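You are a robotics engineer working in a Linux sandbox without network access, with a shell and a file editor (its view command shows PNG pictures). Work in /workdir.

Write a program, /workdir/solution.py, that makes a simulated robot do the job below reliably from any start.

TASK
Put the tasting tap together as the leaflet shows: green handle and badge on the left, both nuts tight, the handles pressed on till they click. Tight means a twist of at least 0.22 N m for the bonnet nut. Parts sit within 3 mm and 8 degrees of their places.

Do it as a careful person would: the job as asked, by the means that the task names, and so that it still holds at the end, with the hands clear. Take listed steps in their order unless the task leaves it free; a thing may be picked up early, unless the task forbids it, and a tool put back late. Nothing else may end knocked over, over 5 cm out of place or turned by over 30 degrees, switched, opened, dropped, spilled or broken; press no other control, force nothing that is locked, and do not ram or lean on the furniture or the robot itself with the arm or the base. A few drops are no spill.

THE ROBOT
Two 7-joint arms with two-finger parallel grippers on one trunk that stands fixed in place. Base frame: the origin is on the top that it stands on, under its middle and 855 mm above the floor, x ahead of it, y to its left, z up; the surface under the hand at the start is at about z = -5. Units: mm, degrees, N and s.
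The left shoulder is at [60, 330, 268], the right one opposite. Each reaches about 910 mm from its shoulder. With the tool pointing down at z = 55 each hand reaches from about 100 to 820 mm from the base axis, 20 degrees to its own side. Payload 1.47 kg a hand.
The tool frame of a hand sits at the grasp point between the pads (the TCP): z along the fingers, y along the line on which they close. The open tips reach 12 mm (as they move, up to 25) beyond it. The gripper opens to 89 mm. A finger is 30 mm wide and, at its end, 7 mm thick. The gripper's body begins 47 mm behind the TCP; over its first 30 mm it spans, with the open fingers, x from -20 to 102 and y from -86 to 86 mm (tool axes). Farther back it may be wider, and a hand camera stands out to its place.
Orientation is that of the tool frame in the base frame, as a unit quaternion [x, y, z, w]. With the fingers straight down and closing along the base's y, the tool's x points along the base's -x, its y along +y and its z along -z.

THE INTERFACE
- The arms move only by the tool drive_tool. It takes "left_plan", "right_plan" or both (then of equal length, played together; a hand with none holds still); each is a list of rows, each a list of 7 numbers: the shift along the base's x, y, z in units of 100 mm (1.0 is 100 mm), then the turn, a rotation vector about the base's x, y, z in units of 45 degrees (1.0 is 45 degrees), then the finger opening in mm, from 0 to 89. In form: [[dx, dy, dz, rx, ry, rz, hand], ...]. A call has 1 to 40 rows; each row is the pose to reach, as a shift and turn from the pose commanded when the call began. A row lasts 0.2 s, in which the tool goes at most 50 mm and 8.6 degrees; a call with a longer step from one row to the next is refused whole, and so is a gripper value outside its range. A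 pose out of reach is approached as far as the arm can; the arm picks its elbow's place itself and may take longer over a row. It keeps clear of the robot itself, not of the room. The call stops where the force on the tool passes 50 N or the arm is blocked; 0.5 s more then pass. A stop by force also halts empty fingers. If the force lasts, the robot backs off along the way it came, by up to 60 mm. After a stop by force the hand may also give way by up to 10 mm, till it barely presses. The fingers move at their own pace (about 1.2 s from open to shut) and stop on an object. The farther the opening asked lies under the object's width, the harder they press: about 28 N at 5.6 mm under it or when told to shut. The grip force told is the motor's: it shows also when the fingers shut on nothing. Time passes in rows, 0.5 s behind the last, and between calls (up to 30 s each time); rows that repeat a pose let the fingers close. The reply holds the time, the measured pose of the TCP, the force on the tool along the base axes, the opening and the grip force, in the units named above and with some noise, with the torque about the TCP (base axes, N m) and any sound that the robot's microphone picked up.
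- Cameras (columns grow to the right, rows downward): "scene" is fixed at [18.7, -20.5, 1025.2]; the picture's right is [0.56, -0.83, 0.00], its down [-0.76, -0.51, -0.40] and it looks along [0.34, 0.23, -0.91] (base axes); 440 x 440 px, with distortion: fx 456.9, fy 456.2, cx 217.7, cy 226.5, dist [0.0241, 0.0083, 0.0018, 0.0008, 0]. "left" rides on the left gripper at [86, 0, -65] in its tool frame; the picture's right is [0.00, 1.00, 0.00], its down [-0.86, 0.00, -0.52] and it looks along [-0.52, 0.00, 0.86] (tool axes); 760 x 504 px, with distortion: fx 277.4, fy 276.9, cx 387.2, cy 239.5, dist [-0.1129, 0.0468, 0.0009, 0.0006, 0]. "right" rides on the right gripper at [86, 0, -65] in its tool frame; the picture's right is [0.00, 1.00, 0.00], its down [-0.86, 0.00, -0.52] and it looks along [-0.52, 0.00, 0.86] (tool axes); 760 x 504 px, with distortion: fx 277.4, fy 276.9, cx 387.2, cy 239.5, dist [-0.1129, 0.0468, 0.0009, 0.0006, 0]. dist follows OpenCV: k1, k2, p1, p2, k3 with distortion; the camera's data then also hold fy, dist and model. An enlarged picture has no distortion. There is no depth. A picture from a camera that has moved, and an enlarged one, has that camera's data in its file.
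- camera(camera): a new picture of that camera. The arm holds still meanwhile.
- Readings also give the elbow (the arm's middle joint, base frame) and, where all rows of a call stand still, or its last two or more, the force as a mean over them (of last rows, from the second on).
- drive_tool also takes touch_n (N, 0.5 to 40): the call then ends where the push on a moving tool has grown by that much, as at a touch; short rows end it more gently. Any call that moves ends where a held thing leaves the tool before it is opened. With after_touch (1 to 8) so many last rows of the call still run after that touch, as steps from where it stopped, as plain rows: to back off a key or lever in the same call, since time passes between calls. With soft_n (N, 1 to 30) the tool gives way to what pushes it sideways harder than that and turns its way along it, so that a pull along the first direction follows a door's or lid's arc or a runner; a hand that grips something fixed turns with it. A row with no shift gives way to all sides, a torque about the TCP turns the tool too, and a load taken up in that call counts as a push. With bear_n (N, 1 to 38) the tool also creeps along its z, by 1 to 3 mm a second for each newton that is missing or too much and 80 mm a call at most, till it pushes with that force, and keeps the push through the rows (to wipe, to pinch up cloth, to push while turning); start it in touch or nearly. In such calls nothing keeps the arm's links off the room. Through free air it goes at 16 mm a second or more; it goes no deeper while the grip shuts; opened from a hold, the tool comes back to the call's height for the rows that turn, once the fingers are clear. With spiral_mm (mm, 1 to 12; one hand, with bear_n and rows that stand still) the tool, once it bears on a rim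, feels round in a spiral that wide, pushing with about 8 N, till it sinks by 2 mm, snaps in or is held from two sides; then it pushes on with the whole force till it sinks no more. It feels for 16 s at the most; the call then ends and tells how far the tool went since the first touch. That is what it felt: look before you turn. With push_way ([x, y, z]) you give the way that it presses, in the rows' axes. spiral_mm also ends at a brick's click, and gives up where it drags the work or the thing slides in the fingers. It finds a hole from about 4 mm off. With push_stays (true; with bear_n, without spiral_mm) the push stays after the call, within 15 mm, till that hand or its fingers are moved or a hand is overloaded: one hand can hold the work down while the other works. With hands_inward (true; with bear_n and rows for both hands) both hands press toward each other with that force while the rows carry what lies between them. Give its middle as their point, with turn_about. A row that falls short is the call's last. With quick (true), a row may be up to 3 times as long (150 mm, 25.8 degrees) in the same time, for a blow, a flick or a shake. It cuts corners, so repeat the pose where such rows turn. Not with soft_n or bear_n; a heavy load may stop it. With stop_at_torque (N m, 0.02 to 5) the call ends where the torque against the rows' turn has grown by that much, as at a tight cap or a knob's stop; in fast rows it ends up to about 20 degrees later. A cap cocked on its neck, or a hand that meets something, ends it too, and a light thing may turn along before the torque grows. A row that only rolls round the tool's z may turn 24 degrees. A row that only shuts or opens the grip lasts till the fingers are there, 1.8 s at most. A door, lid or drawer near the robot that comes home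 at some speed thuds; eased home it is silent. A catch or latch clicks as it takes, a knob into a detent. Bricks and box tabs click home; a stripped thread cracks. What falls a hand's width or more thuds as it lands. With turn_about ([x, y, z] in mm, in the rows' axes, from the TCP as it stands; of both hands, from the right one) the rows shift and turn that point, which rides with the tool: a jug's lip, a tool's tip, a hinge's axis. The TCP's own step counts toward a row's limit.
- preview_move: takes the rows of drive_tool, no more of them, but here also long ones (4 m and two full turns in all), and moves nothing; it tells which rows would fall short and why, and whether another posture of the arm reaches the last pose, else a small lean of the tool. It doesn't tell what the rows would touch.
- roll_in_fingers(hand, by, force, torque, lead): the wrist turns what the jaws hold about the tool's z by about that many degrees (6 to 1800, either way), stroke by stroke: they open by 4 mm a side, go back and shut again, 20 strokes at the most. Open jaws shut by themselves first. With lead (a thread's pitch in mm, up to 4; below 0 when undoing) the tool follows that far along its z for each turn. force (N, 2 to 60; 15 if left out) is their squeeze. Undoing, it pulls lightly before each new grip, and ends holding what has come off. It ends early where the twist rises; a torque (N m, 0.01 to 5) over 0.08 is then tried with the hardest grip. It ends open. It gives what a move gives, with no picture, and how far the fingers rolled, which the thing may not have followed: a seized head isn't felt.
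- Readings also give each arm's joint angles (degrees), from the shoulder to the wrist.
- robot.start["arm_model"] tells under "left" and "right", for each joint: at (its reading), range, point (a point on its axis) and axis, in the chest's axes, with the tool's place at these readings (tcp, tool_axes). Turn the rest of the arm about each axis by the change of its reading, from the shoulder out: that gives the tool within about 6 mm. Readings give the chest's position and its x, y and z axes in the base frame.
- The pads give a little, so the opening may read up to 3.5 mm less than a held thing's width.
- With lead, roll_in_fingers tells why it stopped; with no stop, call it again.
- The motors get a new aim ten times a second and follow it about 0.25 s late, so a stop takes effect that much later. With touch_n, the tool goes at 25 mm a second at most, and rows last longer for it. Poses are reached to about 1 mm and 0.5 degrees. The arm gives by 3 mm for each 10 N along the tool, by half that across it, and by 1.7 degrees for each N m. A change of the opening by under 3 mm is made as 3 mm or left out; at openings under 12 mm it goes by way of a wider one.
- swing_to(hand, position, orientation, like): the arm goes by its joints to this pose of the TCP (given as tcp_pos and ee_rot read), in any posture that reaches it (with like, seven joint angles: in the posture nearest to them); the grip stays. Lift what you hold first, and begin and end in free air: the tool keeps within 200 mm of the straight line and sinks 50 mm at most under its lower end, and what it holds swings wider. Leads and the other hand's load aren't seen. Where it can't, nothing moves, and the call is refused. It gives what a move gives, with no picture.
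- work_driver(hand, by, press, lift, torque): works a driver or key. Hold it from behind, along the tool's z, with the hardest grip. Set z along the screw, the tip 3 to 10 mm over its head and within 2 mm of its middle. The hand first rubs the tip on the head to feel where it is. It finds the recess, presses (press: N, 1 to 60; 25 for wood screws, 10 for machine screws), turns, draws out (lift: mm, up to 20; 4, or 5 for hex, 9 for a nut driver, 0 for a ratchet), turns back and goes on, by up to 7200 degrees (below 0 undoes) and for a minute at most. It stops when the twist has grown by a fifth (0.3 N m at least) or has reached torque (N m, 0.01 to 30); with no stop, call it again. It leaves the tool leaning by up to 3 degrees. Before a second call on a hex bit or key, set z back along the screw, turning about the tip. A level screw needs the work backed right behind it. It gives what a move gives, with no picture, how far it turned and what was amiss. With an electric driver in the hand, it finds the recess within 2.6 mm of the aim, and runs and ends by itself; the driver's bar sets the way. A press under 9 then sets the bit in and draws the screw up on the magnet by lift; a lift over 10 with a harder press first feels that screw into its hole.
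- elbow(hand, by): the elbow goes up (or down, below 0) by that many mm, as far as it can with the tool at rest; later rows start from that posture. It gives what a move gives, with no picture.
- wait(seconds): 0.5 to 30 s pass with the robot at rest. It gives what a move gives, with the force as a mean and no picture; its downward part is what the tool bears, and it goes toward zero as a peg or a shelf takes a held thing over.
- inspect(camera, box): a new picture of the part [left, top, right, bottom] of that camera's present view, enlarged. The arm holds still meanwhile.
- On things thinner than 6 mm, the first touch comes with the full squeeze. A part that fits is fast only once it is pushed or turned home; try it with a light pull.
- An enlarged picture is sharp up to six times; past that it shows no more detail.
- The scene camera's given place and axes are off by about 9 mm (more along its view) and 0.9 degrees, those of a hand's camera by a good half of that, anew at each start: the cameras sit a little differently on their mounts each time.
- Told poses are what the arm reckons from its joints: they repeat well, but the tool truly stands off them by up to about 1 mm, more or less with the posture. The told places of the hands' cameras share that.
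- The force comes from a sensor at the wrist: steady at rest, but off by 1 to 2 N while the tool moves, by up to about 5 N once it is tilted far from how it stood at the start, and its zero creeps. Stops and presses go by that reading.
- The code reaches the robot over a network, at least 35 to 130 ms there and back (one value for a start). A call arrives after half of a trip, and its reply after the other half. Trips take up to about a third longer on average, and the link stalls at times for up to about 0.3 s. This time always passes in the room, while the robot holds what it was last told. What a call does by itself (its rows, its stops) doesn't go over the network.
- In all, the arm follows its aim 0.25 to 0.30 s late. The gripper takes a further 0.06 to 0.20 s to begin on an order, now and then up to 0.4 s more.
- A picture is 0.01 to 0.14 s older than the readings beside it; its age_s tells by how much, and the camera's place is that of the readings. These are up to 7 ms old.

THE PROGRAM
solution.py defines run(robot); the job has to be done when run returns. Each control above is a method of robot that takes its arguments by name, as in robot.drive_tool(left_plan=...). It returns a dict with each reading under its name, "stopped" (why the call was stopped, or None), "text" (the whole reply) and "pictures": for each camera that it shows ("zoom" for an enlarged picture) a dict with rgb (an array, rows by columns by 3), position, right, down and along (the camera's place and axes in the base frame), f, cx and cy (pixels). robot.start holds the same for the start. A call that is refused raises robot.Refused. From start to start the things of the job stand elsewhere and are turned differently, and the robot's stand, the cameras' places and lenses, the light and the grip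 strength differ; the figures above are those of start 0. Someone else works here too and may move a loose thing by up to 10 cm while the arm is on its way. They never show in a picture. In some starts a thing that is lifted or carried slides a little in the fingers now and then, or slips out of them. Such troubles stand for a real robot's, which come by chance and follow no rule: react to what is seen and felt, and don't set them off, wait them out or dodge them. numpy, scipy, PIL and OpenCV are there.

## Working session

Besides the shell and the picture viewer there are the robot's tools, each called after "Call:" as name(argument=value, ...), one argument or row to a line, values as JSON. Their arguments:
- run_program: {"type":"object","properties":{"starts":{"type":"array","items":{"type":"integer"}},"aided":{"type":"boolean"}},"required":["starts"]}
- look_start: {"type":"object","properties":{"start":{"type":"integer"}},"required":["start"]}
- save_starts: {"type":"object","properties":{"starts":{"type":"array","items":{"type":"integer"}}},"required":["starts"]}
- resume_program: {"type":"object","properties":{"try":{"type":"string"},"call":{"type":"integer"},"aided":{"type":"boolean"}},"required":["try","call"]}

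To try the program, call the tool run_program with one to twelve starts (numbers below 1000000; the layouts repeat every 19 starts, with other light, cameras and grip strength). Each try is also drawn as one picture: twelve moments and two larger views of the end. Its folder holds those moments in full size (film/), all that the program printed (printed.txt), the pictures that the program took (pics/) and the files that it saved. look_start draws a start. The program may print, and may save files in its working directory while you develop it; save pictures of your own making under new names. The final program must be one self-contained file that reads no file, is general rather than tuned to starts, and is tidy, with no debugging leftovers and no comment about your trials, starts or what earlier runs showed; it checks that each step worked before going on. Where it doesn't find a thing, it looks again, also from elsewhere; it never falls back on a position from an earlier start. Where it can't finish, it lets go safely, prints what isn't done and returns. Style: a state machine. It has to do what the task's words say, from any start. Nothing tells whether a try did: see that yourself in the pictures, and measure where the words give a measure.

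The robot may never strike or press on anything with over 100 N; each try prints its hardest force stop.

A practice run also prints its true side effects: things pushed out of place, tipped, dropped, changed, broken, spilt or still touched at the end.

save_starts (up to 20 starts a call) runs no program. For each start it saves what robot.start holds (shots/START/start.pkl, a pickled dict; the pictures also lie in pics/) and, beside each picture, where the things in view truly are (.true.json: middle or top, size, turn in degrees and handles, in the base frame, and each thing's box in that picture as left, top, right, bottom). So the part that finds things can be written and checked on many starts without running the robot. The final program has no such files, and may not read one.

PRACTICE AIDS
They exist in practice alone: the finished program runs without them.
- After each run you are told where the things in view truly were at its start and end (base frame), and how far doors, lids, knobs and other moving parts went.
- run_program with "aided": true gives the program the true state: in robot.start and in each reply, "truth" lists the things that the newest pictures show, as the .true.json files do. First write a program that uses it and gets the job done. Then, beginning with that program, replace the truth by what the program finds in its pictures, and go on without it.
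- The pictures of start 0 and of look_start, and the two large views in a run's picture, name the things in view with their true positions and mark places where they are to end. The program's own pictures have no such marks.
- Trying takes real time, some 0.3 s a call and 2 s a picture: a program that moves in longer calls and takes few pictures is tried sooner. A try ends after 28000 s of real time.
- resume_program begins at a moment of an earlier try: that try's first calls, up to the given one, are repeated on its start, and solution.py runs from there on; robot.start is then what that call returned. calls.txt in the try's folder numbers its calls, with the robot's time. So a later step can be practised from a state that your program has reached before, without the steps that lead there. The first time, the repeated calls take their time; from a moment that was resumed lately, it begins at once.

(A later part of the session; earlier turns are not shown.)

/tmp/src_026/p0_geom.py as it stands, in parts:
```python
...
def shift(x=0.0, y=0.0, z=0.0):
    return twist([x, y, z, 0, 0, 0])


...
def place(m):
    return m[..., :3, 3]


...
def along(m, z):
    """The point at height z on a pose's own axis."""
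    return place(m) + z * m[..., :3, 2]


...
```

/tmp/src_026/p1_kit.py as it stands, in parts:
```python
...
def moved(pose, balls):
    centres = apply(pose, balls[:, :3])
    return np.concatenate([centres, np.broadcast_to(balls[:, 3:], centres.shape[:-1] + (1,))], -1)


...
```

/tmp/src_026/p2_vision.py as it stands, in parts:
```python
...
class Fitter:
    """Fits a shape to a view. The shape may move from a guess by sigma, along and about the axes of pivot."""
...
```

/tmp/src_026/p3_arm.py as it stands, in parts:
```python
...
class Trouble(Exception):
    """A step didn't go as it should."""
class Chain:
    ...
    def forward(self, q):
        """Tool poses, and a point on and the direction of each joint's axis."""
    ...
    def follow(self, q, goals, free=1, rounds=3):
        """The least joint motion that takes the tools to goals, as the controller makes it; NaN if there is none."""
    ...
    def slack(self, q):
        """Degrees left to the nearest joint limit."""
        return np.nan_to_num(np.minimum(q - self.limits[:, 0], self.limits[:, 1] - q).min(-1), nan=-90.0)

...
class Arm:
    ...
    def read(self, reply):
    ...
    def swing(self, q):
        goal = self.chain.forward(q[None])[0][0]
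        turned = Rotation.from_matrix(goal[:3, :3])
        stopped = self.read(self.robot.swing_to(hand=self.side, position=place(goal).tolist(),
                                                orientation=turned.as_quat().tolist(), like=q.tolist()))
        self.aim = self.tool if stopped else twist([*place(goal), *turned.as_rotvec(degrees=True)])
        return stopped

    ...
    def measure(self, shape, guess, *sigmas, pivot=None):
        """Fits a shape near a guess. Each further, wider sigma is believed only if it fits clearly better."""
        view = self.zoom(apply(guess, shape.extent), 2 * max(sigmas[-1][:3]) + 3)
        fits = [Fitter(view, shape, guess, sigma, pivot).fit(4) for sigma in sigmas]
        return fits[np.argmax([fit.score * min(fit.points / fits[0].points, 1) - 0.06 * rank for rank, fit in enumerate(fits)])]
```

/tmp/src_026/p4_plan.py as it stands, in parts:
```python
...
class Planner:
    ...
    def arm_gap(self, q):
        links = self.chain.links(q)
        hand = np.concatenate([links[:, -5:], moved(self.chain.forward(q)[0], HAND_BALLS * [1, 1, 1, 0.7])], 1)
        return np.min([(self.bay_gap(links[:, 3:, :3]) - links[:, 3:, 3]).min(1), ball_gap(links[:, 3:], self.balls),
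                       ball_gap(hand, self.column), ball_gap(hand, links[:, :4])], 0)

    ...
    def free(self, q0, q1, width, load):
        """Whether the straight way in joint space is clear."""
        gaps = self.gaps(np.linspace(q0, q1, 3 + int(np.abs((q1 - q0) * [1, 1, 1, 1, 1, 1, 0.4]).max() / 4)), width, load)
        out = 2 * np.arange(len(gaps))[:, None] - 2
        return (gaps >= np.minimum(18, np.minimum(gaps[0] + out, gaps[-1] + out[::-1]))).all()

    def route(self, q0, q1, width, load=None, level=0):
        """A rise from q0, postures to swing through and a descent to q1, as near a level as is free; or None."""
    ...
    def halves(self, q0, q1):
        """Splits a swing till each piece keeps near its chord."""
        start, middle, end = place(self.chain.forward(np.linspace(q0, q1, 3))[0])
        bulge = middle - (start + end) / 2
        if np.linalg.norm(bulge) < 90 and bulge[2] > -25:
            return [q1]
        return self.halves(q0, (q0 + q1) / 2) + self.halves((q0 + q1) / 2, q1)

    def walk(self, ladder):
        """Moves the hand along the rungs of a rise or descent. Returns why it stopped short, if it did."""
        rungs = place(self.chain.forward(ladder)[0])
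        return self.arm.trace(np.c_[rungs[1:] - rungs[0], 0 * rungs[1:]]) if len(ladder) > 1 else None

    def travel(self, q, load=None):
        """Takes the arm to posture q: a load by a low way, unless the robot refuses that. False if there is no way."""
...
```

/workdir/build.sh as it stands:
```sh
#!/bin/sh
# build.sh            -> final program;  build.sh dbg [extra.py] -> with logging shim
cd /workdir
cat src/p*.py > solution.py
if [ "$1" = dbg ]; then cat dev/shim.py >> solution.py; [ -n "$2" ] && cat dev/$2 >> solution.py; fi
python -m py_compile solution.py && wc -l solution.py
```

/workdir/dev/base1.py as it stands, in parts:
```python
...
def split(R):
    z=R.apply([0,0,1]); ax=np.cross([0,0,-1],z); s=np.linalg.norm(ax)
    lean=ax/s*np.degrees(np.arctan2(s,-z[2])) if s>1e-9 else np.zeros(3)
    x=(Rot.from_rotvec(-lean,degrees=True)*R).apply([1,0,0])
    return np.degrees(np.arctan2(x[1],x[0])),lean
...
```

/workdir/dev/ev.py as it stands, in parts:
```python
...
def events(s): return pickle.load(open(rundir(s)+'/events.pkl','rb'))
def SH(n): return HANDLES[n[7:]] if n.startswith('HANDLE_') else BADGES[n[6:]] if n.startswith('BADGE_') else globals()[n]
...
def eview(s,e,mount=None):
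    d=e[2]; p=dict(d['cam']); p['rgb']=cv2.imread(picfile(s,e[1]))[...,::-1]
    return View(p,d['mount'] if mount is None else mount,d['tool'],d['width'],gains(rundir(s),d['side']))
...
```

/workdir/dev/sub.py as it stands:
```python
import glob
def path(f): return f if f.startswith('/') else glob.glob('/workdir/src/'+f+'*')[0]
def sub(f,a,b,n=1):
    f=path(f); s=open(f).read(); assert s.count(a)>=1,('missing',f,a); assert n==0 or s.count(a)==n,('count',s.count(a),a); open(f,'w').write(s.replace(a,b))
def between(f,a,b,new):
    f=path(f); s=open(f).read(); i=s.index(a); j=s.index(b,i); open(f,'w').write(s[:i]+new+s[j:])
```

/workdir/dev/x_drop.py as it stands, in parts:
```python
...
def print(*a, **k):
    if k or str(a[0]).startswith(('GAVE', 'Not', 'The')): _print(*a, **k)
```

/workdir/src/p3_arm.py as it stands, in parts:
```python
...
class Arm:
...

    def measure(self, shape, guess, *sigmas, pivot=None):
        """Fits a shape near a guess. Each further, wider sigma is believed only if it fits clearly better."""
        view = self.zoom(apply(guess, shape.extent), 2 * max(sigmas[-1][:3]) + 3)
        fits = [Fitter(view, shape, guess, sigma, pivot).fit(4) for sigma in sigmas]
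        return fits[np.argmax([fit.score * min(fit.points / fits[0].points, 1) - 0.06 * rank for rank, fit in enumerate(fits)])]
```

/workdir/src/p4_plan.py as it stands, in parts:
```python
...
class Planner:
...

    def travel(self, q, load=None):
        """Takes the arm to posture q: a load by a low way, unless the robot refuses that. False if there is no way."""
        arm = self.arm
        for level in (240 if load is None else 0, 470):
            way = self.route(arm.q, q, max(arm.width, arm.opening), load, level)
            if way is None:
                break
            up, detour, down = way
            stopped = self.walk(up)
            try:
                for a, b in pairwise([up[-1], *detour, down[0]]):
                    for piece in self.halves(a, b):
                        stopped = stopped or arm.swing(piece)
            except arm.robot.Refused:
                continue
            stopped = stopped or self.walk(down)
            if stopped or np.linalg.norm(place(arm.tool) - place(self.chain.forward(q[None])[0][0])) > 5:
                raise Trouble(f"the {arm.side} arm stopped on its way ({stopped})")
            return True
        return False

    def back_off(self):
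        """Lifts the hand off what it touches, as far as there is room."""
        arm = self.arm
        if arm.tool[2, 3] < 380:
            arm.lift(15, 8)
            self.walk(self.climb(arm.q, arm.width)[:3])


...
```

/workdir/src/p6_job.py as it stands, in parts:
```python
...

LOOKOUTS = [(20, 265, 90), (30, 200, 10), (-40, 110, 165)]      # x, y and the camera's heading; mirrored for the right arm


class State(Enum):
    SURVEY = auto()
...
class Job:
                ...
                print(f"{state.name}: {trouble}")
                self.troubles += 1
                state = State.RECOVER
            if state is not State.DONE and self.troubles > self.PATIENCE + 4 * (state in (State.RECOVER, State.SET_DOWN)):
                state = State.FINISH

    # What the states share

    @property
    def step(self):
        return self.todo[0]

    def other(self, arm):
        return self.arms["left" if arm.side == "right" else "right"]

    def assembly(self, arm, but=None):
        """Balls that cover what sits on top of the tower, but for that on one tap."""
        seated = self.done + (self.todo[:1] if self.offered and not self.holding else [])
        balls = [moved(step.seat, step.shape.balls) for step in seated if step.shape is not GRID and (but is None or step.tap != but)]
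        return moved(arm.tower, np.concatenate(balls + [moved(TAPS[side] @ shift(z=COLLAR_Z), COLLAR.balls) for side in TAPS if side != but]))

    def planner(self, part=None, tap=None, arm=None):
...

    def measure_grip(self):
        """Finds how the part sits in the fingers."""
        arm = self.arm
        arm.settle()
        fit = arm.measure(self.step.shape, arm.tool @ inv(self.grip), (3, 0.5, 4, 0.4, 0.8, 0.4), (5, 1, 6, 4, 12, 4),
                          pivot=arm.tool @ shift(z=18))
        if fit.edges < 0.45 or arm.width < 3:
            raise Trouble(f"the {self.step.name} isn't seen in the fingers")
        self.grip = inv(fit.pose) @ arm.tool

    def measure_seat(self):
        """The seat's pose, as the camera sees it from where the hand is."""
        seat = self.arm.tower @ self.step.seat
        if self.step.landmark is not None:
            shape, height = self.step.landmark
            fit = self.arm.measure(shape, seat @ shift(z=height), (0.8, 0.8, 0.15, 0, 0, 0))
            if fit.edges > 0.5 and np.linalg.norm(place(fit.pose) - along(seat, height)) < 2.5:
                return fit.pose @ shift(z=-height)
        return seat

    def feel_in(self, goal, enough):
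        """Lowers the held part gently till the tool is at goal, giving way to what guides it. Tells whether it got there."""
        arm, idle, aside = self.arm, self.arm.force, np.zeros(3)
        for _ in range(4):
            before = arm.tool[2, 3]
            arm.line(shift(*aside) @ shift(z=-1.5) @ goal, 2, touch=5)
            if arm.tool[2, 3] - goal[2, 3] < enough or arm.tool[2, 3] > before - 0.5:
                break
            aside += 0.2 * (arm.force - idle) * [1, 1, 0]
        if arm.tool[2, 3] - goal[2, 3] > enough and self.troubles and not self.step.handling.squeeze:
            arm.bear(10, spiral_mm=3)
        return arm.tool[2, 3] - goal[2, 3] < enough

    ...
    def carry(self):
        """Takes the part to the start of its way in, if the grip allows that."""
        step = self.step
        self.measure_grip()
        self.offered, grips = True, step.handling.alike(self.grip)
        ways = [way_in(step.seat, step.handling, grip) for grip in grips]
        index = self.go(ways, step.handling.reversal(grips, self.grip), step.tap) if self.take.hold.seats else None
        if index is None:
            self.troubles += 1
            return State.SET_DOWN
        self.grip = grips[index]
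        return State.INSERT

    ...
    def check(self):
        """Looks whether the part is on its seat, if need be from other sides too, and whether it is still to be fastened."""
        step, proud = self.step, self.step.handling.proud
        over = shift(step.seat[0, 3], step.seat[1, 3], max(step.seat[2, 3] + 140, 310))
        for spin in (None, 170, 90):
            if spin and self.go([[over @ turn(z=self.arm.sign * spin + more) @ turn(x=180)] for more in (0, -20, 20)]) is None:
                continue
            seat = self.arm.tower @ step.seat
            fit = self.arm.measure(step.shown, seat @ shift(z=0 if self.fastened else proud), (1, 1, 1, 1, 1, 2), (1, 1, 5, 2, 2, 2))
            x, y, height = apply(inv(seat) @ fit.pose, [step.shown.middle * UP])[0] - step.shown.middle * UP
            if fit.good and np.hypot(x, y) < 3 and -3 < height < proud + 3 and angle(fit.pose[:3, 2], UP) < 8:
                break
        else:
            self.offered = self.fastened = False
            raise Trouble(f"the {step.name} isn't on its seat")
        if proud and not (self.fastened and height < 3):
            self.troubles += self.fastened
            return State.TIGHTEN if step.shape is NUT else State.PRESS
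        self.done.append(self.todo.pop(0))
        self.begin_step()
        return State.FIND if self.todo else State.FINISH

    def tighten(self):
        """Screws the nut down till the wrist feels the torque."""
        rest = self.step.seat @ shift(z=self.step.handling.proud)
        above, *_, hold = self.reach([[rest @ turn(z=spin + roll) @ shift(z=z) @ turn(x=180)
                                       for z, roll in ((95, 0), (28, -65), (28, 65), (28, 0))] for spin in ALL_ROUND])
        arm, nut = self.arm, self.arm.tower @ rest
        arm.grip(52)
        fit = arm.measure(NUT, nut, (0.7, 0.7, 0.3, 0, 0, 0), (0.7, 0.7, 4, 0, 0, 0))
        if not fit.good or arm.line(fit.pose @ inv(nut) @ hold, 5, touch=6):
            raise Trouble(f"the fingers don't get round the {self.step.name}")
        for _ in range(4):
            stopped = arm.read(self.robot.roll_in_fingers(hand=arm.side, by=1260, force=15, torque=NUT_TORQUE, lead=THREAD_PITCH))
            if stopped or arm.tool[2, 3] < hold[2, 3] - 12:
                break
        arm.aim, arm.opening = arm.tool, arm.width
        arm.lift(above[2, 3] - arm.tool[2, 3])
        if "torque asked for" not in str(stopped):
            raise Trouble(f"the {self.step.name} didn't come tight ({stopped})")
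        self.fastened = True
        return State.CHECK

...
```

```bash
cd /workdir && cat > /tmp/e.py <<'E'
exec(open('/workdir/dev/sub.py').read())
sub('p6','''; mirrored for the right arm
''','''; mirrored for the right arm
# How far a part may be shifted and turned in the fingers
FIRM, SLID, SWUNG = (0.4, 0.3, 0.4, 0.3, 0.4, 0.3), (3, 0.5, 4, 0.4, 0.8, 0.4), (5, 1, 6, 4, 12, 4)
''')
sub('p6','def measure_grip(self):','def measure_grip(self, *sigmas):')
between('p6','(3, 0.5, 4, 0.4, 0.8, 0.4), (5, 1, 6, 4, 12, 4),\n','pivot=arm.tool @ shift(z=18)','*sigmas, ')
sub('p6','''        self.measure_grip()
        self.offered''','''        self.measure_grip(SLID, SWUNG)
        self.offered''')
sub('p6','self.measure_grip()','self.measure_grip(FIRM, SLID, SWUNG)')
sub('p6','''    def other(self, arm):''','''    @property
    def play(self):
        """How far a seat may be off its known place. The tower stands loose, so after troubles it is sought more widely."""
        return 1 + min(self.troubles, 6) / 2

    def other(self, arm):''')
between('p6','    def measure_seat(self):','    def feel_in','''    def measure_seat(self):
        """The seat's pose, as the camera sees it from where the hand is. Notes it if the tower has moved."""
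        seat = self.arm.tower @ self.step.seat
        if self.step.landmark is None:
            return seat
        shape, height = self.step.landmark
        fit = self.arm.measure(shape, seat @ shift(z=height), (0.8 * self.play, 0.8 * self.play, 0.15, 0, 0, 0))
        offset = place(fit.pose) - along(seat, height)
        if fit.edges < 0.5 or np.linalg.norm(offset) > 2.5 * self.play:
            return seat
        if fit.edges > 0.7 and np.linalg.norm(offset) > 2:
            for arm in self.arms.values():
                arm.tower = shift(*offset) @ arm.tower
        return shift(*offset) @ seat

''')
sub('p6','''            seat = self.arm.tower @ step.seat
            fit = self.arm.measure(step.shown, seat @ shift(z=0 if self.fastened else proud), (1, 1, 1, 1, 1, 2), (1, 1, 5, 2, 2, 2))''','''            fit = self.arm.measure(step.shown, seat @ shift(z=0 if self.fastened else proud),
                                   (play, play, 1, 1, 1, 2), (play, play, 5, 2, 2, 2))''')
sub('p6','''        step, proud = self.step, self.step.handling.proud
''','''        step, play = self.step, self.play
        seat, proud = self.arm.tower @ step.seat, step.handling.proud
''')
sub('p6','np.hypot(x, y) < 3 and','np.hypot(x, y) < 1 + 2 * play and')
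sub('p6','''        arm, nut = self.arm, self.arm.tower @ rest
''','''        arm, nut, play = self.arm, self.arm.tower @ rest, 0.7 * self.play
''')
sub('p6','(0.7, 0.7, 0.3, 0, 0, 0), (0.7, 0.7, 4, 0, 0, 0)','(play, play, 0.3, 0, 0, 0), (play, play, 4, 0, 0, 0)')
between('p4','    def travel(self','    def back_off','''    def travel(self, q, load=None):
        """Takes the arm to posture q. A load goes by a low way, unless the swing is wide or refused. False if there is no way."""
        arm, width, goal = self.arm, max(self.arm.width, self.arm.opening), self.chain.forward(q[None])[0]
        wide = np.abs(q - arm.q)[2:6].max() > 60
        for level in (470,) if wide else (240 if load is None else 0, 470):
            way = self.route(arm.q, q, width, load, level)
            if way is None:
                break
            up, detour, down = way
            stopped = self.walk(up)
            try:
                for a, b in pairwise([up[-1], *detour, down[0]]):
                    for piece in self.halves(a, b):
                        stopped = stopped or arm.swing(piece)
            except arm.robot.Refused:
                continue
            if not stopped and np.abs(arm.q - down[0]).max() > 20:
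                end = self.chain.follow(arm.q[None], goal, rounds=8)[0]
                if self.chain.slack(end) < 0 or not self.free(arm.q, end, width, load) or self.arm_gap(end[None]) < 5:
                    break
            stopped = stopped or self.walk(down)
            if stopped or np.linalg.norm(place(arm.tool) - place(goal)) > 5:
                raise Trouble(f"the {arm.side} arm stopped on its way ({stopped})")
            return True
        return False

''')
E
python /tmp/e.py; ./build.sh; cat > /tmp/t.py <<'E'
exec(open('/workdir/dev/ev.py').read())
import multiprocessing as mp
def one(r):
    by={}; out=[]
    for e in events(r):
        if e[0]=='fit' and e[2]['state']=='insert' and e[2]['sigma'][0]>=3: by.setdefault(e[1],[]).append(e)
    for n,es in by.items():
        d=es[0][2]; v=eview(r,es[0]); sh=SH(d['shape'])
        F=[Fitter(v,sh,d['guess'],s,d['pivot']).fit(4) for s in (FIRM,SLID,SWUNG)]
        pick=lambda F:int(np.argmax([f.score*min(f.points/F[0].points,1)-.06*k for k,f in enumerate(F)]))
        a,b=pick(F),1+pick(F[1:]); dv=place(F[a].pose)-place(F[b].pose)
        if np.linalg.norm(dv[:2])>.6 or a: out.append(f"{r[-3:]} {n} {d['shape']} new{a} old{b} d{dv.round(1)} moved{(place(F[b].pose)-place(d['guess'])).round(1)} s{np.round([f.score for f in F],2)}")
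    return out
cv2.setNumThreads(1)
with mp.get_context('fork').Pool(2) as P: print('\n'.join(' '.join(l.split()) for o in P.map(one,sorted(glob.glob('/workdir/runs/02[46]_*/events.pkl') and [os.path.dirname(f) for f in glob.glob('/workdir/runs/02[46]_*/events.pkl')])) for l in o))
E
OMP_NUM_THREADS=1 python /tmp/t.py
```

```text
1700 solution.py
t58 348 BADGE_green new0 old1 d[-0.3 1.7 -0.3] moved[-0.1 -2.5 0.7] s[0.79 0.82 0.85]
t60 445 HANDLE_green new2 old2 d[0. 0. 0.] moved[1.2 2.2 1.8] s[0.46 0.7 0.81]
t69 159 LEVER new1 old1 d[0. 0. 0.] moved[-0. 0.2 -1.7] s[0.84 0.92 0.92]
t69 190 RING new0 old1 d[0.5 0.4 0.5] moved[-1. -0.2 -0.5] s[0.72 0.75 0.75]
t69 308 NUT new2 old2 d[0. 0. 0.] moved[-0.7 0.8 -1. ] s[0.57 0.8 0.89]
t69 366 BADGE_green new2 old1 d[-0.1 0.3 0. ] moved[ 0.2 1.2 -4.3] s[0.46 0.65 0.71]
t72 348 BADGE_green new0 old1 d[-0. 1.5 -0.2] moved[ 0.1 -1.8 0.6] s[0.73 0.75 0.8 ]
t75 348 BADGE_green new1 old1 d[0. 0. 0.] moved[ 0.4 -1.2 1.1] s[0.67 0.77 0.8 ]
100 380 BADGE_white new1 old1 d[0. 0. 0.] moved[-0.3 0.7 -2.2] s[0.54 0.79 0.83]
103 88 GRID new1 old1 d[0. 0. 0.] moved[-0.5 -0.1 -4.5] s[0.32 0.78 0.84]
103 442 HANDLE_green new1 old1 d[0. 0. 0.] moved[ 1.6 1.2 -0.3] s[0.72 0.86 0.91]
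103 488 HANDLE_white new2 old2 d[0. 0. 0.] moved[-0.9 2.9 0. ] s[0.51 0.79 0.89]
105 343 BADGE_green new0 old2 d[-0.2 2.2 -0.1] moved[ 0.3 -1.8 -0.3] s[0.76 0.76 0.85]
105 468 HANDLE_white new2 old2 d[0. 0. 0.] moved[1. 8.9 0.3] s[0.21 0.29 0.86]
106 124 LEVER new1 old1 d[0. 0. 0.] moved[-0.5 -0.2 -1.2] s[0.8 0.88 0.89]
106 383 BADGE_white new0 old1 d[ 0.2 -1.1 -0. ] moved[0.3 0.9 0.4] s[0.77 0.79 0.82]
108 370 BADGE_green new0 old1 d[ 0.4 1.7 -0.2] moved[-0.6 -2. 0.9] s[0.78 0.77 0.81]
111 218 RING new0 old1 d[0.8 0.2 0.3] moved[-0.8 -0.6 -0.4] s[0.77 0.77 0.78]
111 360 BADGE_green new0 old2 d[ 0.3 5.2 -0.4] moved[-0.5 -5.3 0.7] s[0.66 0.64 0.71]
112 123 LEVER new1 old1 d[0. 0. 0.] moved[-0. 0.6 -1.1] s[0.83 0.89 0.89]
112 339 BADGE_green new0 old1 d[-0.1 1.5 -0.1] moved[-0.2 -1.7 0.4] s[0.72 0.74 0.75]
112 443 HANDLE_white new1 old1 d[0. 0. 0.] moved[-1. 2.1 1. ] s[0.63 0.78 0.8 ]
```

```bash
cd /workdir && wc -l src/*.py solution.py && cat build.sh dev/fakeall.sh
```

```text
   187 src/p0_geom.py
   215 src/p1_kit.py
   200 src/p2_vision.py
   182 src/p3_arm.py
   266 src/p4_plan.py
   212 src/p5_find.py
   438 src/p6_job.py
  1700 solution.py
  3400 total
#!/bin/sh
# build.sh            -> final program;  build.sh dbg [extra.py] -> with logging shim
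cd /workdir
cat src/p*.py > solution.py
if [ "$1" = dbg ]; then cat dev/shim.py >> solution.py; [ -n "$2" ] && cat dev/$2 >> solution.py; fi
python -m py_compile solution.py && wc -l solution.py
cd /workdir/dev; echo "$@" | tr ' ' '\n' | xargs -P2 -I{} sh -c 'python fake.py {} > /tmp/fake_{}.txt 2>&1'; for s in "$@"; do uniq /tmp/fake_$s.txt | tail -12 | cut -c1-200 | tr '\n' '|' | sed 's/   */ /g;s/The tap is assembled./OK/'; echo; done
```

```bash
cd /workdir && ./build.sh && time sh dev/fakeall.sh 0 1 2 3 4 5 6 7 8 9 10 11 12 13 14 15 16 17 18
```

```text
1700 solution.py
0: OK| robot 661 s, cpu 39 s, calls 432|
1: HIDDEN insert green handle NUT 0.0|OK| robot 677 s, cpu 41 s, calls 437|
2: HIDDEN insert green handle NUT 0.23|OK| robot 696 s, cpu 38 s, calls 435|
3: OK| robot 668 s, cpu 38 s, calls 430|
4: OK| robot 665 s, cpu 40 s, calls 426|
5: HIDDEN insert green handle NUT 0.0|OK| robot 679 s, cpu 41 s, calls 435|
6: OK| robot 665 s, cpu 42 s, calls 431|
7: HIDDEN insert green handle NUT 0.0|OK| robot 694 s, cpu 37 s, calls 440|
8: OK| robot 686 s, cpu 44 s, calls 436|
9: OK| robot 728 s, cpu 85 s, calls 462|
10: OK| robot 685 s, cpu 42 s, calls 438|
11: OK| robot 666 s, cpu 39 s, calls 427|
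12: OK| robot 668 s, cpu 39 s, calls 427|
13: OK| robot 658 s, cpu 40 s, calls 425|
14: OK| robot 653 s, cpu 37 s, calls 421|
15: HIDDEN insert white handle NUT 0.0|OK| robot 733 s, cpu 94 s, calls 463|
16: OK| robot 667 s, cpu 37 s, calls 429|
17: OK| robot 669 s, cpu 41 s, calls 427|
18: HIDDEN insert green handle NUT 0.23|OK| robot 672 s, cpu 40 s, calls 435|
real	7m27.706s
user	13m47.408s
sys	0m30.415s
```

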